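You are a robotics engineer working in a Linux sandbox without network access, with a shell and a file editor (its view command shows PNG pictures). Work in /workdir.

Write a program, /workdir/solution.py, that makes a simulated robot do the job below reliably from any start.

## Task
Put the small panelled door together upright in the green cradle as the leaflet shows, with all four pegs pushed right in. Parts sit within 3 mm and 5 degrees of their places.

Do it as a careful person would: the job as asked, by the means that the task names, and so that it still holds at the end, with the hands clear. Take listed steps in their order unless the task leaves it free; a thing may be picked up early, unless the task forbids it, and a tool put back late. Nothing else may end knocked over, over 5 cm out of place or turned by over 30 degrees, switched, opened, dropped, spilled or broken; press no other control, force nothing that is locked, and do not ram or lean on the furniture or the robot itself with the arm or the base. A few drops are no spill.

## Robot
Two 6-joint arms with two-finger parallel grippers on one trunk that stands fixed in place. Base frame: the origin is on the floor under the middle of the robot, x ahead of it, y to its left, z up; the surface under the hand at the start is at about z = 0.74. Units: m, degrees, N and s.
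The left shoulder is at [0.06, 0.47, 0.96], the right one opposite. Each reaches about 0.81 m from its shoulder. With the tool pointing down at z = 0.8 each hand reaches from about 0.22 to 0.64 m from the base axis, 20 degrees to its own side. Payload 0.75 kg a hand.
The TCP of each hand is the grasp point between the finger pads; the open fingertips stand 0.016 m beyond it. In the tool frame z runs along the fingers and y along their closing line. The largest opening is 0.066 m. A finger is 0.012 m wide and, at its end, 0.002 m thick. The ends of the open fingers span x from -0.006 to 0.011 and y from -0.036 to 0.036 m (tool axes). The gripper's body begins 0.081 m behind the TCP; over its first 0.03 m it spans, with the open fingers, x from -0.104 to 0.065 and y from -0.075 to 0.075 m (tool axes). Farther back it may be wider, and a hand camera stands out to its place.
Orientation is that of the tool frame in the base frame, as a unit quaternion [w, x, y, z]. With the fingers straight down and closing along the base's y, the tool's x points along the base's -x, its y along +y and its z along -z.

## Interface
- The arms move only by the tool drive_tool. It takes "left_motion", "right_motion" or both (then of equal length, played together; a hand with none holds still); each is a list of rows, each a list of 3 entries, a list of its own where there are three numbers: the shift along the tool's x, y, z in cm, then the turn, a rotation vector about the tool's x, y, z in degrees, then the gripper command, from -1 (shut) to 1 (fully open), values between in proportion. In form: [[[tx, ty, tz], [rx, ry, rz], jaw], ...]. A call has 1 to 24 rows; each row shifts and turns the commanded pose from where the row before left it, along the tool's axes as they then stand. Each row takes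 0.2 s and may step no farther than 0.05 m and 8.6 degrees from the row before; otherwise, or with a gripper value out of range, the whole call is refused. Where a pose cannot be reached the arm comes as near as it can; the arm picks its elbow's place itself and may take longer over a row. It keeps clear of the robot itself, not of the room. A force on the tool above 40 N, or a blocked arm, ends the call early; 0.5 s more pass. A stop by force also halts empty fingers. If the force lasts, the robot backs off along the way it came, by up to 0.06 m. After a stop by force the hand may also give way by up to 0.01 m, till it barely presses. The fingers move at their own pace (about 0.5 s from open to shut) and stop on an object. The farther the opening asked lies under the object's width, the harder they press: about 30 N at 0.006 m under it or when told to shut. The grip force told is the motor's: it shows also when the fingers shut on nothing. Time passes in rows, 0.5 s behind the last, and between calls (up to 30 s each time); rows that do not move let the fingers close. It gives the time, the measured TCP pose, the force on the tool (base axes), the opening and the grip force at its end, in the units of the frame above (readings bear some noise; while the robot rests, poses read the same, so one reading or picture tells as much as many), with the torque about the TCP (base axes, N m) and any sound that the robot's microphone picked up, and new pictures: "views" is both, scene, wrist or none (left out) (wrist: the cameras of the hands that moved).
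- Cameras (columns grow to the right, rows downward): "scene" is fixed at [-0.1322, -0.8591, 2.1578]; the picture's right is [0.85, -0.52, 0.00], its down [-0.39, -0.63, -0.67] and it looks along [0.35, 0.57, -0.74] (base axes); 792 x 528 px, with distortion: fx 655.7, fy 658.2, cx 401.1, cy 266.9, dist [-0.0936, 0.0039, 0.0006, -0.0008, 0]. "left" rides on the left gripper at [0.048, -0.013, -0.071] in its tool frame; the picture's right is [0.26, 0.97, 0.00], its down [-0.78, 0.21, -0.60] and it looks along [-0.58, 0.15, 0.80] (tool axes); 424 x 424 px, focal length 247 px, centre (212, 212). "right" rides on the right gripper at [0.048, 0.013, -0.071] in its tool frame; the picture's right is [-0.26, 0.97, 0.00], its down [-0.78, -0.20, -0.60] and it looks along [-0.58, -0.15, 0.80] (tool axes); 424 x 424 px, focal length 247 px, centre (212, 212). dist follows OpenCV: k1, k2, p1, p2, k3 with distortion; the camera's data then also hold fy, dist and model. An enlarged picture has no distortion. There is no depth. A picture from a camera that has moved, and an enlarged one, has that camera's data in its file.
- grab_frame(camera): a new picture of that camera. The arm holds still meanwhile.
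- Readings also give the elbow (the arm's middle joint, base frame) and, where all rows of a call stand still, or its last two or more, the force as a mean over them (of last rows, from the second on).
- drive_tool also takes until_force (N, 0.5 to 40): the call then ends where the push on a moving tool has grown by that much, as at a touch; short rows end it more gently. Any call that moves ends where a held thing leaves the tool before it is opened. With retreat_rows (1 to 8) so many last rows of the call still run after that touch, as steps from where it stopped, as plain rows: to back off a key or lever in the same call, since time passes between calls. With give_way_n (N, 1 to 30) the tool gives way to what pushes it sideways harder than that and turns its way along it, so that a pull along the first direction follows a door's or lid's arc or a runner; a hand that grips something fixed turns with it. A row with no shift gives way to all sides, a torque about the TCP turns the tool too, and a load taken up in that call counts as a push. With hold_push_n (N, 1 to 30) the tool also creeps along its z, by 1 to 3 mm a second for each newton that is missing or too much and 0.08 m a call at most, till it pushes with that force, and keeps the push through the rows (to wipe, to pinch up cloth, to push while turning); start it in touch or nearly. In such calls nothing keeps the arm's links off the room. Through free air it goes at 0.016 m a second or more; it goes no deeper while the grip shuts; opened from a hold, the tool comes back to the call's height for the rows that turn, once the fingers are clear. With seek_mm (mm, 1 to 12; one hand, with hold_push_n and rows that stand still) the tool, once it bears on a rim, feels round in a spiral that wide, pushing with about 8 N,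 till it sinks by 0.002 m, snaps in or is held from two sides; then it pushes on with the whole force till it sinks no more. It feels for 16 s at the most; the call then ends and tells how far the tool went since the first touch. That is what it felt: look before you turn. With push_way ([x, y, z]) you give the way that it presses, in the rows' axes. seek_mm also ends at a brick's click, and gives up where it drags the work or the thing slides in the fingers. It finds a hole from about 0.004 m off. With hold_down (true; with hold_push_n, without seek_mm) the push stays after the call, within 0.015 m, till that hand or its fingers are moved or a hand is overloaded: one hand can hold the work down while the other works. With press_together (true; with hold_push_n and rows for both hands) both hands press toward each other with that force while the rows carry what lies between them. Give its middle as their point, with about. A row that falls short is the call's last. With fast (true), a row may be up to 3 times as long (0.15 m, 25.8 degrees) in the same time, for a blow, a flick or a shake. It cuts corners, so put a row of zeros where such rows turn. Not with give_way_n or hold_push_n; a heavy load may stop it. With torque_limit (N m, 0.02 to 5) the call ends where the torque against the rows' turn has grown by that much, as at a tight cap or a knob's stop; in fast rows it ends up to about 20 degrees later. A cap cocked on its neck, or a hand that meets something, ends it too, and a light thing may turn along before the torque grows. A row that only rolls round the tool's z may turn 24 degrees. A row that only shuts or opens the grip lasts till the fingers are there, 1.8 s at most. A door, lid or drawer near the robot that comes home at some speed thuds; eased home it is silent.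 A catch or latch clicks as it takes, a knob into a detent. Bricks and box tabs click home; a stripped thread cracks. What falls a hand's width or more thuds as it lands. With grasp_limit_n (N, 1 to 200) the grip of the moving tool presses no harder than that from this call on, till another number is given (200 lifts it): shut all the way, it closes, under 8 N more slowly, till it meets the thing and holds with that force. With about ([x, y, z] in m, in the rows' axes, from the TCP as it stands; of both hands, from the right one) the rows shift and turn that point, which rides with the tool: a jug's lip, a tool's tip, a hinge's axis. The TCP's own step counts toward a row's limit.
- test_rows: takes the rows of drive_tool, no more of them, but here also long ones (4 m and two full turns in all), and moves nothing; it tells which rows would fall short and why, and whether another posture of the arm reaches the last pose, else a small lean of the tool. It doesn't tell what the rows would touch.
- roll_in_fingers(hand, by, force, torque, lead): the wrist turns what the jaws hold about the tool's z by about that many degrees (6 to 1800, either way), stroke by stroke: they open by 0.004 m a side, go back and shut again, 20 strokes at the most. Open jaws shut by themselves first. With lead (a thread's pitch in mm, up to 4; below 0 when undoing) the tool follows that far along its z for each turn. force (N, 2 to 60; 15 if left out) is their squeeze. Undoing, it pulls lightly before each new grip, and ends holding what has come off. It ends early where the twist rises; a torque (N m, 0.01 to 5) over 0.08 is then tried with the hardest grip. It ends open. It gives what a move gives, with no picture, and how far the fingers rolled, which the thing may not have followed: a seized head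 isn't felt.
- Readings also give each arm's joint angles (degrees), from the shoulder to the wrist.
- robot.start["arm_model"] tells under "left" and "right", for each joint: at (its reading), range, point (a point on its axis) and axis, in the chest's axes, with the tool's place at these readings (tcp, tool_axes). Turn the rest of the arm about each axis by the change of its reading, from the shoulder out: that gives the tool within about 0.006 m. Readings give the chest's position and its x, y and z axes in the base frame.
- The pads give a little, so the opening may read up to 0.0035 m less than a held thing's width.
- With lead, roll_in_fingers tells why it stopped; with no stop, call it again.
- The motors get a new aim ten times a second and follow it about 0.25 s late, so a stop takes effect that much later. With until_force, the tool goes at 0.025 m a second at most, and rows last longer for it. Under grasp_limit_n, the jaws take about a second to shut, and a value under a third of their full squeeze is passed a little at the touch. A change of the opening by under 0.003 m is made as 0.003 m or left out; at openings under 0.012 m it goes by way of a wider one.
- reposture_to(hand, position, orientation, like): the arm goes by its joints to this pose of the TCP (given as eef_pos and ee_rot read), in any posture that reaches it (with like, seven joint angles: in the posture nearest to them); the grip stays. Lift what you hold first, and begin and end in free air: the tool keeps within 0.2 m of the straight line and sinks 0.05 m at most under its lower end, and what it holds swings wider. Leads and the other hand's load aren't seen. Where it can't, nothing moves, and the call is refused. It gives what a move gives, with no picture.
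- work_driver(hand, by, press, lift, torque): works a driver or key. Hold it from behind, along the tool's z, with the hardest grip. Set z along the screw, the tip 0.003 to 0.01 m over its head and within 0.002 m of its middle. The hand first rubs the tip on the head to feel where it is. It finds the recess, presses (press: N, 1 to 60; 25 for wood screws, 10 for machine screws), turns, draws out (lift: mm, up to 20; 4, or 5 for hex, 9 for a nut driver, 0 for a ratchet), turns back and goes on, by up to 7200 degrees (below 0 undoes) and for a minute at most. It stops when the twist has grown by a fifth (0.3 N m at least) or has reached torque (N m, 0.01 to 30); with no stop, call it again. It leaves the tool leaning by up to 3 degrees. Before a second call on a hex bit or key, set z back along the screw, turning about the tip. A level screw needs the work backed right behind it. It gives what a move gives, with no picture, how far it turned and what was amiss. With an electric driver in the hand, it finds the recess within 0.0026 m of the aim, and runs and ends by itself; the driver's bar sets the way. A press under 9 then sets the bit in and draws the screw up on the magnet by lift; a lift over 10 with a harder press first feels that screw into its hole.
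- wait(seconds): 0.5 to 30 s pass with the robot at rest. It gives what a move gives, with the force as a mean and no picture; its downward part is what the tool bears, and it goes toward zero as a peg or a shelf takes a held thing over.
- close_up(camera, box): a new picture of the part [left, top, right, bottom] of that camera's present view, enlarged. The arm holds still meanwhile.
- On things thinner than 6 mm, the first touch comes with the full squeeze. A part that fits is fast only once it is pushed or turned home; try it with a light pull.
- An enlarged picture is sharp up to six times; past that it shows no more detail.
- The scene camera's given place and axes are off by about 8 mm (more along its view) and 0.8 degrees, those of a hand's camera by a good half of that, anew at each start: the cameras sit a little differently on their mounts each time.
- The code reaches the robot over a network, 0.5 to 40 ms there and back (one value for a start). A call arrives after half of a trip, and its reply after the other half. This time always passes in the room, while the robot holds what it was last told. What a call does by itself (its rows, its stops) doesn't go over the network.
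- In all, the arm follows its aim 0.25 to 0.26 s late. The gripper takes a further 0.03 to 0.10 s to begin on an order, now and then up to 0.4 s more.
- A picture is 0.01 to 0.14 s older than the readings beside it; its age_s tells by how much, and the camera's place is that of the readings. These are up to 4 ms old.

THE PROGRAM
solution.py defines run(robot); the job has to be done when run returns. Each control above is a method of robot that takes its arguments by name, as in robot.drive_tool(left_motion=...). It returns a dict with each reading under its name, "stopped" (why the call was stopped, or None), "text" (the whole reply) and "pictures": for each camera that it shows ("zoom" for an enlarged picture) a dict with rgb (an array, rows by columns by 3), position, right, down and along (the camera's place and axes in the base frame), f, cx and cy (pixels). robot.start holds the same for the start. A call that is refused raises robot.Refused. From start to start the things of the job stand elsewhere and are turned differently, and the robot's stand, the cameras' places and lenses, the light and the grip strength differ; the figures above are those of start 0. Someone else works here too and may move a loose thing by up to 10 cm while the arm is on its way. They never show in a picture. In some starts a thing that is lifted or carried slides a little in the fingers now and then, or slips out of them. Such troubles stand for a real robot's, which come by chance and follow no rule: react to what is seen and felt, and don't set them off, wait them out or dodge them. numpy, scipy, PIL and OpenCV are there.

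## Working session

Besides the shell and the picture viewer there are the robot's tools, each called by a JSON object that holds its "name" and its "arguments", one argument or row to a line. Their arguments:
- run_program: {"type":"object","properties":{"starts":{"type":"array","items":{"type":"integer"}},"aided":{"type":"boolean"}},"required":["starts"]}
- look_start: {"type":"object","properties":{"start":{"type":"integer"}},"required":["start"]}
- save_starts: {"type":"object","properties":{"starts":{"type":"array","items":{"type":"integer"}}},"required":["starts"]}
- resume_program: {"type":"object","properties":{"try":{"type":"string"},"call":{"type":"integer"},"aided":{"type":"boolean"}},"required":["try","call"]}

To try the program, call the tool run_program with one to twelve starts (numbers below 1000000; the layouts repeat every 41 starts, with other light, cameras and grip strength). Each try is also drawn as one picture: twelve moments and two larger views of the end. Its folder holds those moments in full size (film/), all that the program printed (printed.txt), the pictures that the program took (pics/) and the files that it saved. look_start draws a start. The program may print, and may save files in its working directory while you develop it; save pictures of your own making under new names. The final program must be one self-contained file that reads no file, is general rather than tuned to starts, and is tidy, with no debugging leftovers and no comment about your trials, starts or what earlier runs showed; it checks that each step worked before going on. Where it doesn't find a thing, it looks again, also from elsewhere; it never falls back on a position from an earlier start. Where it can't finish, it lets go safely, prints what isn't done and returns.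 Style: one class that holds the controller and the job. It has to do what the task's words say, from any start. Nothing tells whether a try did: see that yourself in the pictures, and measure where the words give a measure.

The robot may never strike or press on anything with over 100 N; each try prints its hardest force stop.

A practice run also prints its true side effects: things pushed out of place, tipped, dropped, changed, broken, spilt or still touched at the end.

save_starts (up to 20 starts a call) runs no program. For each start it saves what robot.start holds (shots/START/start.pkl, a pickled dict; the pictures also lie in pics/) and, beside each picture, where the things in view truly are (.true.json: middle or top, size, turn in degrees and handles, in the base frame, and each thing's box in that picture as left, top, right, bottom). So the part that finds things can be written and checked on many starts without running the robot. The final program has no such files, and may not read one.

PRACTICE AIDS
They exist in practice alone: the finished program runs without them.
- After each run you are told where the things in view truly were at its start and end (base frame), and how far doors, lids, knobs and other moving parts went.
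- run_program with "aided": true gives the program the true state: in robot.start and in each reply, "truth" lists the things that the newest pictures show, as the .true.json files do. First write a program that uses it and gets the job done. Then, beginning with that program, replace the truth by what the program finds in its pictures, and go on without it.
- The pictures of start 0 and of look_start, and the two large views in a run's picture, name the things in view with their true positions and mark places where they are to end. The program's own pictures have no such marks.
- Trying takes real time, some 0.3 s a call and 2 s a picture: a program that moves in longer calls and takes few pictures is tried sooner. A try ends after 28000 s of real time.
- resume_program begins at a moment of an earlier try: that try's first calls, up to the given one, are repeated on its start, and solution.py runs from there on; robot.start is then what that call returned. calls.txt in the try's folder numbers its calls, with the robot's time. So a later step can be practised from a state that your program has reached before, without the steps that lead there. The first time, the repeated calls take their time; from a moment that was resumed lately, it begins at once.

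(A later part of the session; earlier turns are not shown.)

{"name": "run_program", "arguments": {
  "starts": [56,57,58,59,60,82,83,92],
  "aided": true
}}

```text
start 56: the program ran to its end; ended at 1505 s after 700 calls; force stops 0; side effects: none; picture: runs/033_start56/film.png
truly, at the start (base frame, m): wide bottom rail middle [0.37, 0.02, 0.781], turned -90.0 degrees; narrow top rail middle [0.305, 0.02, 0.777], turned -90.0 degrees; oak stile middle [0.51, 0.37, 0.864], turned -90.0 degrees; oak stile middle [0.51, 0.295, 0.864], turned -90.0 degrees; oak muntin middle [0.51, 0.225, 0.832], turned -90.0 degrees; walnut panel middle [0.44, -0.205, 0.833], turned -90.0 degrees; maple panel middle [0.44, -0.295, 0.833], turned -90.0 degrees; maple panel middle [0.52, -0.205, 0.833], turned -90.0 degrees; walnut panel middle [0.52, -0.295, 0.833], turned -90.0 degrees; walnut peg middle [0.38, 0.355, 0.775], turned -90.0 degrees; walnut peg middle [0.38, 0.305, 0.775], turned -90.0 degrees; walnut peg middle [0.38, 0.255, 0.775], turned -90.0 degrees; walnut peg middle [0.38, 0.205, 0.775], turned -90.0 degrees; door cradle middle [0.47, 0.02, 0.797], turned -90.0 degrees; panelled door kit board middle [0.42, 0.02, 0.767], turned -90.0 degrees; panelled door leaflet middle [0.725, 0.095, 0.873], turned -86.0 degrees
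truly, at the end (base frame, m): wide bottom rail middle [0.471, 0.019, 0.817], turned -90.0 degrees; narrow top rail middle [0.471, 0.019, 0.987], turned -90.0 degrees; oak stile middle [0.471, -0.088, 0.9], turned 90.0 degrees; oak stile middle [0.471, 0.127, 0.9], turned -90.0 degrees; oak muntin middle [0.471, 0.02, 0.904], turned -90.0 degrees; walnut panel middle [0.471, -0.056, 0.904], turned -90.0 degrees; maple panel middle [0.471, -0.011, 0.904], turned -90.0 degrees; maple panel middle [0.471, 0.049, 0.904], turned -90.0 degrees; walnut panel middle [0.471, 0.094, 0.904], turned -90.0 degrees; walnut peg middle [0.464, 0.127, 0.987], turned 84.0 degrees; walnut peg middle [0.464, -0.088, 0.987], turned -84.0 degrees; walnut peg middle [0.464, 0.127, 0.817], turned -108.0 degrees; walnut peg middle [0.463, -0.088, 0.817], turned 92.0 degrees; oak drawer pull middle [0.355, -0.69, 0.754], turned 87.0 degrees; walnut candle block middle [0.435, -0.7, 0.754], turned 98.0 degrees
The door is together and pegged.

start 57: the program ran to its end; ended at 1924 s after 924 calls; force stops 17, the hardest at 40 N; side effects: none; picture: runs/033_start57/film.png
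truly, at the start (base frame, m): wide bottom rail middle [0.42, 0.02, 0.781], turned -90.0 degrees; narrow top rail middle [0.355, 0.02, 0.777], turned -90.0 degrees; oak stile middle [0.56, 0.37, 0.864], turned -90.0 degrees; oak stile middle [0.56, 0.295, 0.864], turned -90.0 degrees; oak muntin middle [0.56, 0.225, 0.832], turned -90.0 degrees; walnut panel middle [0.49, -0.205, 0.833], turned -90.0 degrees; maple panel middle [0.49, -0.295, 0.833], turned -90.0 degrees; maple panel middle [0.57, -0.205, 0.833], turned -90.0 degrees; walnut panel middle [0.57, -0.295, 0.833], turned -90.0 degrees; walnut peg middle [0.43, 0.355, 0.775], turned -90.0 degrees; walnut peg middle [0.43, 0.305, 0.775], turned -90.0 degrees; walnut peg middle [0.43, 0.255, 0.775], turned -90.0 degrees; walnut peg middle [0.43, 0.205, 0.775], turned -90.0 degrees; door cradle middle [0.52, 0.02, 0.797], turned -90.0 degrees; panelled door kit board middle [0.47, 0.02, 0.767], turned -90.0 degrees
truly, at the end (base frame, m): wide bottom rail middle [0.521, 0.02, 0.817], turned -90.0 degrees; narrow top rail middle [0.521, 0.02, 0.987], turned -90.0 degrees; oak stile middle [0.521, -0.087, 0.9], turned 90.0 degrees; oak stile middle [0.521, 0.127, 0.9], turned -90.0 degrees; oak muntin middle [0.521, 0.02, 0.904], turned -90.0 degrees; walnut panel middle [0.521, -0.055, 0.904], turned -90.0 degrees; maple panel middle [0.521, -0.009, 0.904], turned -90.0 degrees; maple panel middle [0.521, 0.049, 0.904], turned -90.0 degrees; walnut panel middle [0.521, 0.095, 0.904], turned -90.0 degrees; walnut peg middle [0.514, 0.127, 0.987], turned 86.0 degrees; walnut peg middle [0.514, -0.086, 0.987], turned -73.0 degrees; walnut peg middle [0.514, 0.127, 0.817], turned 108.0 degrees; walnut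 peg middle [0.515, -0.086, 0.817], turned 92.0 degrees; oak drawer pull middle [0.405, -0.69, 0.754], turned 87.0 degrees
top rail: the top rail does not go into its joint
The door is together and pegged.

start 58: the program ran to its end; ended at 15882 s after 6229 calls; force stops 0; side effects: pd panel3 on the floor; pd peg3 on the floor; pd stile0 is still touched; pd top was dropped, not set down; pd stile0 was dropped, not set down; picture: runs/033_start58/film.png
truly, at the start (base frame, m): wide bottom rail middle [0.47, 0.07, 0.781], turned -90.0 degrees; narrow top rail middle [0.405, 0.07, 0.777], turned -90.0 degrees; oak stile middle [0.61, 0.42, 0.864], turned -90.0 degrees; oak stile middle [0.61, 0.345, 0.864], turned -90.0 degrees; oak muntin middle [0.61, 0.275, 0.832], turned -90.0 degrees; walnut panel middle [0.54, -0.155, 0.833], turned -90.0 degrees; maple panel middle [0.54, -0.245, 0.833], turned -90.0 degrees; maple panel middle [0.62, -0.155, 0.833], turned -90.0 degrees; walnut panel middle [0.62, -0.245, 0.833], turned -90.0 degrees; walnut peg middle [0.48, 0.405, 0.775], turned -90.0 degrees; walnut peg middle [0.48, 0.355, 0.775], turned -90.0 degrees; walnut peg middle [0.48, 0.305, 0.775], turned -90.0 degrees; walnut peg middle [0.48, 0.255, 0.775], turned -90.0 degrees; oak drawer pull middle [0.455, -0.64, 0.754], turned 87.0 degrees; walnut candle block middle [0.535, -0.65, 0.754], turned 98.0 degrees; beech door wedge middle [0.62, -0.64, 0.754], turned 94.0 degrees
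truly, at the end (base frame, m): wide bottom rail middle [0.17, 0.115, 0.063], turned -88.0 degrees; narrow top rail middle [0.65, 0.063, 0.769], turned -97.0 degrees; oak stile middle [0.151, -0.079, 0.078], turned -38.0 degrees; oak stile middle [0.207, -0.029, 0.064], turned 164.0 degrees; oak muntin middle [0.423, -0.156, 0.769], turned -131.0 degrees; maple panel middle [0.172, -0.004, 0.049], turned -6.0 degrees; maple panel middle [0.472, -0.336, 0.76], turned 6.0 degrees; walnut panel middle [0.25, 0.193, 0.003], turned -158.0 degrees; walnut peg middle [0.48, 0.405, 0.775], turned -90.0 degrees; walnut peg middle [0.48, 0.355, 0.775], turned -90.0 degrees; walnut peg middle [0.514, 0.051, 0.767], turned -10.0 degrees; walnut peg middle [0.255, -0.051, 0.006], turned -39.0 degrees; oak drawer pull middle [0.455, -0.64, 0.754], turned 87.0 degrees
il is out of reach
bottom rail: the fingers missed the bottom rail
bottom rail: the bottom rail is nowhere to be seen
right stile: the stile is not in its place
right stile: the stile slipped out of the fingers
left stile: the stile is nowhere to be seen
left stile: the stile is not in its place
right lower peg: the peg is out of reach
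right lower peg: the peg is out of reach
left lower peg: the peg is nowhere to be seen
left lower peg: the peg is out of reach
muntin: the muntin is not in its place
muntin: the muntin did not settle in its place
right dark panel: the dark panel does not go into the stile's groove
right dark panel: the dark panel does not go into the stile's groove
left dark panel: no hand can get a grip on the panel
left dark panel: the fingers missed the panel
right light panel: the fingers missed the panel
right light panel: the fingers missed the panel
left light panel: the panel is not in its place
left light panel: the fingers missed the panel
top rail: the top rail is out of reach
top rail: the top rail is out of reach
top rail: the top rail is out of reach
top rail: the top rail is out of reach
top rail: the top rail is out of reach
bottom rail: the bottom rail is gone
bottom rail: the bottom rail is gone
right stile: the stile is nowhere to be seen
right stile: the stile is nowhere to be seen
left stile: the fingers missed the stile
left stile: the stile is nowhere to be seen
right lower peg: no hand can get a grip on the peg
right lower peg: no hand can get a grip on the peg
left lower peg: the peg is out of reach
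left lower peg: the peg is nowhere to be seen
muntin: the muntin lies badly for fitting
muntin: the muntin lies badly for fitting
right dark panel: the panel slid in the fingers
right dark panel: the dark panel does not go into the stile's groove
left dark panel: the panel is not in its place
left dark panel: the fingers missed the panel
right light panel: the panel is not in its place
right light panel: the fingers missed the panel
left light panel: the fingers missed the panel
left light panel: the panel is not in its place
top rail: the top rail is out of reach
top rail: the top rail is out of reach
top rail: the top rail is out of reach
top rail: the top rail is out of reach
top rail: the top rail is out of reach
Not in place: bottom rail, right stile, left stile, right lower peg, left lower peg, muntin, right dark panel, left dark panel, right light panel, left light panel, top rail, right upper peg, left upper peg.

start 59: the program ran to its end; ended at 1743 s after 819 calls; force stops 1, the hardest at 40 N; side effects: none; picture: runs/033_start59/film.png
truly, at the start (base frame, m): wide bottom rail middle [0.42, 0.02, 0.781], turned -90.0 degrees; narrow top rail middle [0.355, 0.02, 0.777], turned -90.0 degrees; oak stile middle [0.56, 0.37, 0.864], turned -90.0 degrees; oak stile middle [0.56, 0.295, 0.864], turned -90.0 degrees; oak muntin middle [0.56, 0.225, 0.832], turned -90.0 degrees; walnut panel middle [0.49, -0.205, 0.833], turned -90.0 degrees; maple panel middle [0.49, -0.295, 0.833], turned -90.0 degrees; maple panel middle [0.57, -0.205, 0.833], turned -90.0 degrees; walnut panel middle [0.57, -0.295, 0.833], turned -90.0 degrees; walnut peg middle [0.43, 0.355, 0.775], turned -90.0 degrees; walnut peg middle [0.43, 0.305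, 0.775], turned -90.0 degrees; walnut peg middle [0.43, 0.255, 0.775], turned -90.0 degrees; walnut peg middle [0.43, 0.205, 0.775], turned -90.0 degrees; panelled door kit board middle [0.47, 0.02, 0.767], turned -90.0 degrees; door cradle middle [0.52, 0.02, 0.797], turned -90.0 degrees
truly, at the end (base frame, m): wide bottom rail middle [0.52, 0.02, 0.817], turned -90.0 degrees; narrow top rail middle [0.52, 0.02, 0.987], turned -90.0 degrees; oak stile middle [0.52, -0.087, 0.9], turned 90.0 degrees; oak stile middle [0.52, 0.127, 0.9], turned -90.0 degrees; oak muntin middle [0.52, 0.02, 0.904], turned -90.0 degrees; walnut panel middle [0.52, -0.056, 0.904], turned -90.0 degrees; maple panel middle [0.52, -0.011, 0.904], turned -90.0 degrees; maple panel middle [0.52, 0.049, 0.904], turned -90.0 degrees; walnut panel middle [0.52, 0.095, 0.904], turned -90.0 degrees; walnut peg middle [0.513, 0.127, 0.987], turned 84.0 degrees; walnut peg middle [0.513, -0.087, 0.987], turned 74.0 degrees; walnut peg middle [0.513, 0.127, 0.817], turned -72.0 degrees; walnut peg middle [0.513, -0.088, 0.817], turned -83.0 degrees; oak drawer pull middle [0.405, -0.69, 0.754], turned 87.0 degrees
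right stile: the stile slid in the fingers
left lower peg: the peg slipped out of the fingers
right light panel: there is no way to the panel
top rail: the top rail slid in the fingers
right upper peg: the fingers missed the peg
The door is together and pegged.

start 60: the program ran to its end; ended at 1736 s after 826 calls; force stops 0; side effects: none; picture: runs/033_start60/film.png
truly, at the start (base frame, m): wide bottom rail middle [0.42, 0.02, 0.781], turned -90.0 degrees; narrow top rail middle [0.355, 0.02, 0.777], turned -90.0 degrees; oak stile middle [0.56, 0.37, 0.864], turned -90.0 degrees; oak stile middle [0.56, 0.295, 0.864], turned -90.0 degrees; oak muntin middle [0.56, 0.225, 0.832], turned -90.0 degrees; walnut panel middle [0.49, -0.205, 0.833], turned -90.0 degrees; maple panel middle [0.49, -0.295, 0.833], turned -90.0 degrees; maple panel middle [0.57, -0.205, 0.833], turned -90.0 degrees; walnut panel middle [0.57, -0.295, 0.833], turned -90.0 degrees; walnut peg middle [0.43, 0.355, 0.775], turned -90.0 degrees; walnut peg middle [0.43, 0.305, 0.775], turned -90.0 degrees; walnut peg middle [0.43, 0.255, 0.775], turned -90.0 degrees; walnut peg middle [0.43, 0.205, 0.775], turned -90.0 degrees; door cradle middle [0.52, 0.02, 0.797], turned -90.0 degrees; panelled door kit board middle [0.47, 0.02, 0.767], turned -90.0 degrees
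truly, at the end (base frame, m): wide bottom rail middle [0.521, 0.021, 0.817], turned -90.0 degrees; narrow top rail middle [0.521, 0.02, 0.987], turned -90.0 degrees; oak stile middle [0.521, -0.087, 0.9], turned 90.0 degrees; oak stile middle [0.521, 0.127, 0.9], turned -90.0 degrees; oak muntin middle [0.521, 0.02, 0.904], turned -90.0 degrees; walnut panel middle [0.521, -0.054, 0.904], turned -90.0 degrees; maple panel middle [0.521, -0.009, 0.904], turned -90.0 degrees; maple panel middle [0.521, 0.05, 0.904], turned -90.0 degrees; walnut panel middle [0.521, 0.096, 0.904], turned -90.0 degrees; walnut peg middle [0.514, 0.128, 0.987], turned 78.0 degrees; walnut peg middle [0.513, -0.087, 0.987], turned -73.0 degrees; walnut peg middle [0.513, 0.128, 0.817], turned -86.0 degrees; walnut peg middle [0.513, -0.087, 0.817], turned 92.0 degrees; oak drawer pull middle [0.405, -0.69, 0.754], turned 87.0 degrees
top rail: the top rail slid in the fingers
right upper peg: the peg sticks in its joint
right upper peg: the peg is not in its place
right upper peg: the peg is not in its place
right upper peg: the peg is not in its place
right upper peg: the peg is not in its place
The door is together and pegged.

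start 82: the program ran to its end; ended at 1458 s after 679 calls; force stops 0; side effects: none; picture: runs/033_start82/film.png
truly, at the start (base frame, m): wide bottom rail middle [0.42, 0.02, 0.781], turned -90.0 degrees; narrow top rail middle [0.355, 0.02, 0.777], turned -90.0 degrees; oak stile middle [0.56, 0.37, 0.864], turned -90.0 degrees; oak stile middle [0.56, 0.295, 0.864], turned -90.0 degrees; oak muntin middle [0.56, 0.225, 0.832], turned -90.0 degrees; walnut panel middle [0.49, -0.205, 0.833], turned -90.0 degrees; maple panel middle [0.49, -0.295, 0.833], turned -90.0 degrees; maple panel middle [0.57, -0.205, 0.833], turned -90.0 degrees; walnut panel middle [0.57, -0.295, 0.833], turned -90.0 degrees; walnut peg middle [0.43, 0.355, 0.775], turned -90.0 degrees; walnut peg middle [0.43, 0.305, 0.775], turned -90.0 degrees; walnut peg middle [0.43, 0.255, 0.775], turned -90.0 degrees; walnut peg middle [0.43, 0.205, 0.775], turned -90.0 degrees; door cradle middle [0.52, 0.02, 0.797], turned -90.0 degrees; panelled door kit board middle [0.47, 0.02, 0.767], turned -90.0 degrees
truly, at the end (base frame, m): wide bottom rail middle [0.521, 0.019, 0.817], turned -90.0 degrees; narrow top rail middle [0.521, 0.019, 0.987], turned -90.0 degrees; oak stile middle [0.521, -0.088, 0.9], turned 90.0 degrees; oak stile middle [0.521, 0.126, 0.9], turned -90.0 degrees; oak muntin middle [0.521, 0.018, 0.904], turned -90.0 degrees; walnut panel middle [0.521, -0.056, 0.904], turned -90.0 degrees; maple panel middle [0.521, -0.011, 0.904], turned -90.0 degrees; maple panel middle [0.521, 0.048, 0.904], turned -91.0 degrees; walnut panel middle [0.521, 0.094, 0.904], turned -90.0 degrees; walnut peg middle [0.514, 0.126, 0.987], turned 75.0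 degrees; walnut peg middle [0.514, -0.088, 0.987], turned 13.0 degrees; walnut peg middle [0.514, 0.126, 0.817], turned -88.0 degrees; walnut peg middle [0.513, -0.088, 0.817], turned 91.0 degrees; oak drawer pull middle [0.405, -0.69, 0.754], turned 87.0 degrees
The door is together and pegged.

start 83: the program ran to its end; ended at 1533 s after 729 calls; force stops 0; side effects: none; picture: runs/033_start83/film.png
truly, at the start (base frame, m): wide bottom rail middle [0.42, 0.02, 0.781], turned -90.0 degrees; narrow top rail middle [0.355, 0.02, 0.777], turned -90.0 degrees; oak stile middle [0.56, 0.37, 0.864], turned -90.0 degrees; oak stile middle [0.56, 0.295, 0.864], turned -90.0 degrees; oak muntin middle [0.56, 0.225, 0.832], turned -90.0 degrees; walnut panel middle [0.49, -0.205, 0.833], turned -90.0 degrees; maple panel middle [0.49, -0.295, 0.833], turned -90.0 degrees; maple panel middle [0.57, -0.205, 0.833], turned -90.0 degrees; walnut panel middle [0.57, -0.295, 0.833], turned -90.0 degrees; walnut peg middle [0.43, 0.355, 0.775], turned -90.0 degrees; walnut peg middle [0.43, 0.305, 0.775], turned -90.0 degrees; walnut peg middle [0.43, 0.255, 0.775], turned -90.0 degrees; walnut peg middle [0.43, 0.205, 0.775], turned -90.0 degrees; door cradle middle [0.52, 0.02, 0.797], turned -90.0 degrees; panelled door kit board middle [0.47, 0.02, 0.767], turned -90.0 degrees
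truly, at the end (base frame, m): wide bottom rail middle [0.521, 0.019, 0.817], turned -90.0 degrees; narrow top rail middle [0.521, 0.019, 0.987], turned -90.0 degrees; oak stile middle [0.521, -0.088, 0.9], turned 90.0 degrees; oak stile middle [0.521, 0.126, 0.9], turned -90.0 degrees; oak muntin middle [0.521, 0.019, 0.904], turned -90.0 degrees; walnut panel middle [0.521, -0.056, 0.904], turned -90.0 degrees; maple panel middle [0.521, -0.01, 0.904], turned -90.0 degrees; maple panel middle [0.521, 0.049, 0.904], turned -90.0 degrees; walnut panel middle [0.521, 0.094, 0.904], turned -90.0 degrees; walnut peg middle [0.514, 0.126, 0.987], turned 73.0 degrees; walnut peg middle [0.513, -0.088, 0.987], turned 52.0 degrees; walnut peg middle [0.514, 0.126, 0.817], turned -84.0 degrees; walnut peg middle [0.513, -0.088, 0.817], turned 91.0 degrees; oak drawer pull middle [0.405, -0.69, 0.754], turned 87.0 degrees
The door is together and pegged.

start 92: the program ran to its end; ended at 1536 s after 715 calls; force stops 0; side effects: none; picture: runs/033_start92/film.png
truly, at the start (base frame, m): wide bottom rail middle [0.47, 0.07, 0.781], turned -90.0 degrees; narrow top rail middle [0.405, 0.07, 0.777], turned -90.0 degrees; oak stile middle [0.61, 0.42, 0.864], turned -90.0 degrees; oak stile middle [0.61, 0.345, 0.864], turned -90.0 degrees; oak muntin middle [0.61, 0.275, 0.832], turned -90.0 degrees; walnut panel middle [0.54, -0.155, 0.833], turned -90.0 degrees; maple panel middle [0.54, -0.245, 0.833], turned -90.0 degrees; maple panel middle [0.62, -0.155, 0.833], turned -90.0 degrees; walnut panel middle [0.62, -0.245, 0.833], turned -90.0 degrees; walnut peg middle [0.48, 0.405, 0.775], turned -90.0 degrees; walnut peg middle [0.48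, 0.355, 0.775], turned -90.0 degrees; walnut peg middle [0.48, 0.305, 0.775], turned -90.0 degrees; walnut peg middle [0.48, 0.255, 0.775], turned -90.0 degrees; panelled door kit board middle [0.52, 0.07, 0.767], turned -90.0 degrees; door cradle middle [0.57, 0.07, 0.797], turned -90.0 degrees
truly, at the end (base frame, m): wide bottom rail middle [0.571, 0.07, 0.817], turned -90.0 degrees; narrow top rail middle [0.571, 0.07, 0.987], turned -90.0 degrees; oak stile middle [0.571, -0.037, 0.9], turned 90.0 degrees; oak stile middle [0.571, 0.177, 0.9], turned -90.0 degrees; oak muntin middle [0.571, 0.07, 0.904], turned -90.0 degrees; walnut panel middle [0.571, -0.006, 0.904], turned -90.0 degrees; maple panel middle [0.571, 0.041, 0.904], turned -90.0 degrees; maple panel middle [0.571, 0.099, 0.904], turned 90.0 degrees; walnut panel middle [0.571, 0.145, 0.904], turned -90.0 degrees; walnut peg middle [0.564, 0.177, 0.987], turned 84.0 degrees; walnut peg middle [0.564, -0.037, 0.987], turned 86.0 degrees; walnut peg middle [0.564, 0.177, 0.817], turned 74.0 degrees; walnut peg middle [0.564, -0.037, 0.817], turned 91.0 degrees; oak drawer pull middle [0.455, -0.64, 0.754], turned 87.0 degrees
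The door is together and pegged.
```

```bash
cd /workdir/dev; python3 scan.py ../runs/033_start58 | head -60 | cut -c1-190
```

```text
== ../runs/033_start58
  step 0 t=218 True hpaaa ['[0.27 0.45 0.  ]']
  step 1 t=354 True hppppl ['[ 0.17  0.33 -0.03]']
  step 2 t=427 True hpppl ['[ 0.4   0.56 -0.02]']
  step 3 t=511 True hppl ['[-0.08  0.84 -0.85]']
  step 4 t=596 True hppl ['[-0.12  0.08 -0.29]']
    [300 t=675 r=522] look right True q=0.90 n=1 dt=1. | focus 0.87 [ 1.09  0.4  -3.7   0.9   2.05 -0.16] sd [0.28 0.
  step 5 t=707 True hpsla ['[ 0.09  0.63 -0.5 ]']
  step 6 t=818 True hpsS ['[-0.04 -0.2  -0.56]']
  step 7 t=967 True hpS ['[-0.53  0.25 -0.55]']
  step 8 t=1133 True hphphpphppa ['[-0.67  0.8  -0.59]']
  step 9 t=1303 True hpphphppa ['[-0.92 -0.25 -0.61]']
    [633 t=1378 r=1088] look right True q=0.73 n=4 dt= | focus 0.91 [-1.64  1.38 -3.16  2.72  0.45 -0.93] sd [0.17 0.
    [635 t=1378 r=1096] look left False q=0.66 n=3 dt=2.7 cam [ 0.44  0.36  0.1  -0.19  0.01 -0.21] weak {'muntin6': 0.22, 'panel7': 0.16, 'panel8': 0.15}
    [659 t=1425 r=1157] look right False q=0.55 n=3 dt=3.0 cam [ 1.12 -0.38  0.4  -0.1  -0.06 -0.23] weak {'cradle1': 0.18}
    cam? [667 t=1438 r=1177] look right True q=0.62 n=4 dt=3.9 cam [ 0.71 -0.44  0.42 -0.07 -0.05 -0.27] weak {'cradle1': 0.2, 'bottom rail2': 0.13, 'muntin6':
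      .. 670 drive_tool ['heard: thud']
    [674 t=1448 r=1191] look right False q=0.45 n=3 dt=3.7 cam [-0.31 -0.22 -0.34 -0.01 -0.01  0.1 ] weak {'cradle1': 0.08, 'stile4': 0.54}
    [674 t=1448 r=1191] SETBACK top rail 0 the top rail did not settle in its place | offset [ 3.32 -1.29  0.    0.    0.    0.26]
    [680 t=1462 r=1200] look left False q=0.18 n=2 dt=1.6 cam [-0.91 -0.03  0.55  0.11 -0.1  -0.01] weak {'cradle1': 0.08, 'stile4': 0.54}
    [684 t=1468 r=1207] look right False q=0.32 n=3 dt=2.3 cam [ 0.04 -0.33 -0.56 -0.04 -0.01  0.02] weak {'cradle1': 0.08, 'stile4': 0.54}
    [684 t=1468 r=1207] FIND top rail top rail true [-77.  -8.  10.] yaw -85.0 tilt 180 est-true [100.63  -0.44 218.  ] rot [0.   0.   1.56]
    [690 t=1490 r=1219] look left False q=0.38 n=3 dt=1.7 cam [ 0.22 -0.55 -0.1  -0.17  0.09  0.01] weak {'cradle1': 0.08, 'stile4': 0.54}
    [694 t=1501 r=1225] look left False q=0.47 n=2 dt=0.9 cam [16.   -3.68  2.69 -0.69 -2.06 -1.49] weak {'cradle1': 0.08, 'stile4': 0.54}
    [700 t=1521 r=1235] look right False q=0.54 n=3 dt=1.5 cam [ 0.05 -0.43 -0.63 -0.16 -0.04  0.1 ] weak {'cradle1': 0.08, 'stile4': 0.54}
    cam? [705 t=1537 r=1245] look right True q=0.64 n=1 dt=0.4 cam [-0.24  0.53  0.03 -0.06 -0.08  0.02] weak {'bottom rail2': 0.4, 'stile4': 0.4, 'stile5': 0.
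    [710 t=1572 r=1290] look left False q=0.21 n=3 dt=1.5 cam [ 0.57  0.11  0.27 -0.03  0.03 -0.01] weak {'bottom rail2': 0.4, 'stile4': 0.4, 'stile5': 0.23, 'muntin6': 0.23}
    [714 t=1576 r=1294] look right False q=0.32 n=3 dt=1.8 cam [-0.2   0.4  -0.04 -0.   -0.05  0.03] weak {'bottom rail2': 0.4, 'stile4': 0.4, 'stile5': 0.23, 'muntin6': 0.23}
    [719 t=1583 r=1300] look left False q=0.29 n=3 dt=1.7 cam [ 0.35  0.13  0.13 -0.12  0.07  0.04] weak {'bottom rail2': 0.4, 'stile4': 0.4, 'stile5': 0.23, 'muntin6': 0.23}
    [724 t=1591 r=1306] look left False q=0.24 n=3 dt=1.4 cam [ 0.42  0.05 -0.21 -0.    0.04 -0.01] weak {'bottom rail2': 0.4, 'stile4': 0.4, 'stile5': 0.23, 'muntin6': 0.23}
    [731 t=1609 r=1317] look right False q=0.38 n=3 dt=1.6 cam [-0.18 -0.34 -0.21 -0.08  0.05  0.03] weak {'bottom rail2': 0.4, 'stile4': 0.4, 'stile5': 0.23, 'muntin6': 0.23}
    [737 t=1619 r=1323] look left True q=0.81 n=1 dt=0 | focus 0.84 [-0.91 -0.76 -2.63  0.78 -3.67 -0.29] sd [0.18 0.
    [737 t=1619 r=1324] TURNED ROUND top rail
    [741 t=1626 r=1329] TURNED ROUND top rail
    [741 t=1626 r=1329] FOUND top rail true [-77.  -8.  10.] yaw -85.0 tilt 180 est-true [-0.42 -0.24  0.09] rot [ 124.72    4.94 -125.13] [-59.48  -6.8   10.03]
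    [759 t=1671 r=1363] SETBACK top rail 1 the top rail lies badly for fitting | offset [-125.05  -79.28 -218.     -3.62  -89.95   -3.62]
    [778 t=1717 r=1390] SETBACK top rail 2 the top rail lies badly for fitting | offset [-124.93  -83.42 -218.     -4.26  -89.93   -4.26]
    cam? [833 t=1823 r=1475] look right True q=0.69 n=2 dt=3.1 cam [ 0.13  0.07 -0.58 -0.03 -0.04  0.1 ] weak {'cradle1': 0.32, 'bottom rail2': 0.44, 'stile5':
    cam? [835 t=1823 r=1479] look left True q=0.65 n=3 dt=1.6 cam [ 1.25  1.23  1.1  -0.55  0.06 -0.62] weak {'stile4': 0.31}
    cam? [860 t=1880 r=1528] look right True q=0.61 n=3 dt=3.2 cam [ 0.3  -2.08 -1.86 -0.28  0.01  0.07] weak {'cradle1': 0.19, 'bottom rail2': 0.48, 'stile4':
    cam? [862 t=1880 r=1533] look left True q=0.69 n=3 dt=1.6 cam [ 1.74 -1.22  0.69 -0.88 -0.1  -0.54] weak {'cradle1': 0.51, 'stile4': 0.26}
    cam? [870 t=1897 r=1545] look right True q=0.56 n=2 dt=2.8 cam [ 0.13 -0.36  0.63 -0.01  0.02 -0.16] weak {'cradle1': 0.18, 'bottom rail2': 0.48, 'stile4':
    cam? [872 t=1897 r=1548] look left True q=0.61 n=2 dt=1.0 cam [ 0.55 -0.1   0.52  0.02  0.01 -0.05] weak {'board0': 0.48, 'cradle1': 0.48, 'stile4': 0.22}
    [881 t=1913 r=1560] look right False q=0.60 n=3 dt=2.5 cam [-0.01 -0.19  1.13  0.04  0.02 -0.12] weak {'board0': 0.48, 'cradle1': 0.48, 'stile4': 0.22}
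      .. 882 drive_tool ['heard: thud']
    [886 t=1921 r=1568] look right False q=0.41 n=3 dt=2.9 cam [-0.06 -0.16 -0.06  0.02  0.01  0.04] weak {'board0': 0.48, 'cradle1': 0.48, 'stile4': 0.22}
    [886 t=1921 r=1568] SETBACK top rail 3 the top rail did not settle in its place | offset [-0.   -0.14  0.    0.    0.   -0.03]
    [892 t=1933 r=1576] look left False q=0.26 n=2 dt=1.6 cam [-0.21  0.52 -0.1   0.   -0.    0.05] weak {'board0': 0.48, 'cradle1': 0.48, 'stile4': 0.22}
    [897 t=1941 r=1584] look right False q=0.29 n=4 dt=3.2 cam [-0.46  0.32  0.96  0.02 -0.08  0.18] weak {'board0': 0.48, 'cradle1': 0.48, 'stile4': 0.22}
    [897 t=1941 r=1584] FIND top rail top rail true [80. -7. 10.] yaw -97.0 tilt 0 est-true [-76.07   4.38 218.  ] rot [ 0.    0.   -2.41]
    [900 t=1953 r=1591] look left False q=0.56 n=3 dt=1.3 cam [-0.2  -0.14 -0.46  0.01  0.02 -0.02] weak {'board0': 0.48, 'cradle1': 0.48, 'stile4': 0.22}
    [902 t=1957 r=1594] look left False q=0.45 n=3 dt=1.3 cam [ 0.47  0.6  -0.54  0.03 -0.01 -0.04] weak {'board0': 0.48, 'cradle1': 0.48, 'stile4': 0.22}
    cam? [906 t=1970 r=1600] look right True q=0.57 n=2 dt=0.7 cam [-0.3   0.09 -0.19  0.04 -0.04 -0.01] weak {'cradle1': 0.36, 'bottom rail2': 0.22, 'muntin6'
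    cam? [908 t=1974 r=1603] look right True q=0.59 n=2 dt=0.7 cam [-0.08 -0.04 -0.2  -0.   -0.   -0.04] weak {'cradle1': 0.33, 'bottom rail2': 0.24, 'stile4':
    [912 t=2006 r=1644] look left False q=0.35 n=3 dt=2.4 cam [-0.19  0.55 -0.14  0.1   0.07  0.01] weak {'cradle1': 0.33, 'bottom rail2': 0.24, 'stile4': 0.28, 'muntin6': 0.09, 'peg13': 0.4
    [916 t=2011 r=1653] look right False q=0.40 n=4 dt=3.6 cam [ 0.54  0.47  0.85  0.02 -0.22  0.15] weak {'cradle1': 0.33, 'bottom rail2': 0.24, 'stile4': 0.28, 'muntin6': 0.09, 'peg13': 0.
    [921 t=2020 r=1664] look left False q=0.40 n=4 dt=3.7 cam [-0.04  0.73 -0.66  0.12 -0.02 -0.01] weak {'cradle1': 0.33, 'bottom rail2': 0.24, 'stile4': 0.28, 'muntin6': 0.09, 'peg13': 0.4
    [925 t=2029 r=1672] look left False q=0.29 n=3 dt=2.9 cam [-0.43 -0.51 -0.86 -0.5   0.17 -0.23] weak {'cradle1': 0.33, 'bottom rail2': 0.24, 'stile4': 0.28, 'muntin6': 0.09, 'peg13': 0.4
    [929 t=2036 r=1678] look right False q=0.40 n=3 dt=2.6 cam [ 0.11 -0.39 -0.19 -0.05 -0.02 -0.01] weak {'cradle1': 0.33, 'bottom rail2': 0.24, 'stile4': 0.28, 'muntin6': 0.09, 'peg13': 0.
    cam? [933 t=2042 r=1683] look left True q=0.57 n=2 dt=1.1 cam [ 0.06  0.1   0.19 -0.06 -0.01 -0.02] weak {'cradle1': 0.11, 'bottom rail2': 0.28, 'top rail3Traceback (most recent call last):
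  File "/workdir/dev/scan.py", line 7, in <module>
    if any(k in l for k in ('!!','  .. ','FAILED','slow route','blind','False','Error','Traceback','FIND','FOUND','SETBACK','SLIDE','TURNED','REPAIR','Not in','Nothing','The door')): print('   ',l[:200])
                                                                                                                                                                                       ~~~~~^^^^^^^^^^^^^^^
BrokenPipeError: [Errno 32] Broken pipe
```

```bash
cd /workdir/dev; awk '/STEP 9 True/{f=1} f{print} /SETBACK top rail 0/{exit}' ../runs/033_start58/log.txt | cut -c1-230 | head -70
```

```text
[603 t=1303 r=1024] STEP 9 True MB 445 offset [-0.34  0.18 -0.06 -0.17 -0.09 -0.12] panel true [  1.  29. 145.] yaw 90.0 tilt 90 est-true [-0.92 -0.25 -0.61] rot [-0.17 -0.09 -0.05]
[604 t=1306 r=1025] CHECKPOINT 9
[604 t=1306 r=1026] plan top rail  cost 11.7 lift 0 dt=1.1 [('left', 20.0, array([ 0., 45., 27.]), array([ 0.  , -0.79, -0.61]))] None
[609 t=1320 r=1034] look left True q=0.91 n=1 dt=0.3 cam [ 0.01 -0.05 -0.13  0.04  0.07  0.01] weak {} 
        focus 0.88 [-0.  0. -0.  0. -0.  0.] sd [0.03 0.05 0.04 0.02 0.02 0.01]
[613 t=1330 r=1039] take left top rail support 0.8780403057648438 opening 19.099999999999998 [ 0.17  0.    0.83 -0.   -0.   -0.  ]
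[624 t=1364 r=1064] look right True q=0.85 n=1 dt=1.5 cam [ 0.13  0.04  0.12 -0.01 -0.07  0.05] weak {'bottom rail2': 0.53} 
        focus 0.91 [ 0.03  0.9  -0.66  0.34 -0.04 -0.05] sd [0.27 0.33 0.18 0.06 0.1  0.05]
[626 t=1364 r=1066] look left True q=0.84 n=1 dt=0.4 cam [-0.15  0.09 -0.07  0.02  0.01 -0.18] weak {}
[633 t=1378 r=1088] look right True q=0.73 n=4 dt=4.3 cam [-0.03  0.21  0.24 -0.01 -0.01  0.03] weak {'muntin6': 0.22, 'panel7': 0.16, 'panel8': 0.15} 
        focus 0.91 [-1.64  1.38 -3.16  2.72  0.45 -0.93] sd [0.17 0.28 0.27 0.07 0.08 0.04]
[635 t=1378 r=1096] look left False q=0.66 n=3 dt=2.7 cam [ 0.44  0.36  0.1  -0.19  0.01 -0.21] weak {'muntin6': 0.22, 'panel7': 0.16, 'panel8': 0.15}
[642 t=1400 r=1116]     shifted [-0.04 -0.34 -2.58 -0.05  0.18  0.04] F [ 7.9 -2.   2.8] w 19.5
[645 t=1400 r=1122] look right True q=0.74 n=3 dt=3.7 cam [ 1.04 -0.58  0.38 -0.17  0.03 -0.31] weak {'cradle1': 0.26, 'bottom rail2': 0.34, 'muntin6': 0.38} 
        focus 0.93 [-0.17 -0.4  -0.02 -0.37 -0.01 -0.25] sd [0.15 0.28 0.25 0.04 0.06 0.04]
[647 t=1400 r=1127] look left True q=0.80 n=2 dt=0.8 cam [-0.22 -0.05  0.07 -0.08  0.12 -0.22] weak {'cradle1': 0.18}
[651 t=1412 r=1136]     hover [-1.86 -0.57 -1.09  0.16  0.3  -0.35] F [-3.6  1.  -2.5] w 19.5
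[652 t=1414 r=1138]     press [-1.06 -0.44 -1.53  0.13 -0.13 -0.45] F [ 5.  -1.9  2. ] w 19.5
[656 t=1425 r=1150]     level [-3.11 -0.99 -2.29  0.14  0.39 -0.31] F [-3.6  1.9 -2.9] w 19.5
[659 t=1425 r=1157] look right False q=0.55 n=3 dt=3.0 cam [ 1.12 -0.38  0.4  -0.1  -0.06 -0.23] weak {'cradle1': 0.18} 
        focus 0.79 [0. 0. 0. 0. 0. 0.] sd [0.39 0.43 0.41 0.1  0.11 0.1 ]
[660 t=1430 r=1164]     hover [-0.41 -0.14  3.12 -0.04 -0.21 -0.26] F [-3.6  0.7 -1.5] w 19.5
[661 t=1433 r=1166]     press [-1.34 -0.29 -2.95 -0.07 -0.02 -0.19] F [ 5.2 -1.8  1.5] w 19.5
[664 t=1438 r=1172]     lowered [-0.98 -0.05  1.06 -0.05 -0.04 -0.11] F [-2.7  1.4 -0.8] w 19.5
[667 t=1438 r=1177] look right True q=0.62 n=4 dt=3.9 cam [ 0.71 -0.44  0.42 -0.07 -0.05 -0.27] weak {'cradle1': 0.2, 'bottom rail2': 0.13, 'muntin6': 0.3, 'panel7': 0.37, 'panel8': 0.53, 'peg13': 0.17} 
        focus 0.95 [ 0.02  0.34  0.78 -0.07  0.02 -0.35] sd [0.21 0.31 0.25 0.05 0.07 0.05]
[669 t=1438 r=1183] look left True q=0.81 n=2 dt=0.6 cam [-0.14  0.12 -0.17 -0.13 -0.   -0.09] weak {'cradle1': 0.08, 'stile4': 0.54}
  .. 670 drive_tool ['heard: thud']
[674 t=1448 r=1191] look right False q=0.45 n=3 dt=3.7 cam [-0.31 -0.22 -0.34 -0.01 -0.01  0.1 ] weak {'cradle1': 0.08, 'stile4': 0.54} 
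        focus 0.82 [0. 0. 0. 0. 0. 0.] sd [1.9  1.6  0.68 0.23 0.74 0.69]
[674 t=1448 r=1191] SETBACK top rail 0 the top rail did not settle in its place | offset [ 3.32 -1.29  0.    0.    0.    0.26]
```

```bash
cd /workdir/dev; python3 -c "
from PIL import Image
ims=[Image.open(f'../runs/033_start58/L{n:04d}.jpg') for n in (624,633,645)]
ims=[im.resize((im.width*6//10,im.height*6//10)) for im in ims]
W=max(i.width for i in ims); o=Image.new('RGB',(W,sum(i.height for i in ims))); y=0
for i in ims: o.paste(i,(0,y)); y+=i.height
o.save('/workdir/m.png'); print(o.size)"; sed -n '620,640p' ../runs/033_start58/calls.txt | cut -c1-200
```

```text
(1526, 1524)
620 1360.1 s drive_tool
621 1363.7 s drive_tool
622 1363.7 s grab_frame
623 1363.7 s close_up
624 1363.7 s close_up
625 1365.3 s grab_frame
626 1365.3 s close_up
627 1371.3 s drive_tool
628 1373.4 s drive_tool
629 1375.3 s drive_tool
630 1377.5 s drive_tool
631 1377.5 s grab_frame
632 1377.5 s close_up
633 1377.5 s close_up
634 1382.0 s grab_frame
635 1382.1 s close_up
636 1388.4 s drive_tool
637 1390.5 s drive_tool
638 1392.7 s drive_tool
639 1394.7 s drive_tool
640 1396.6 s drive_tool
```

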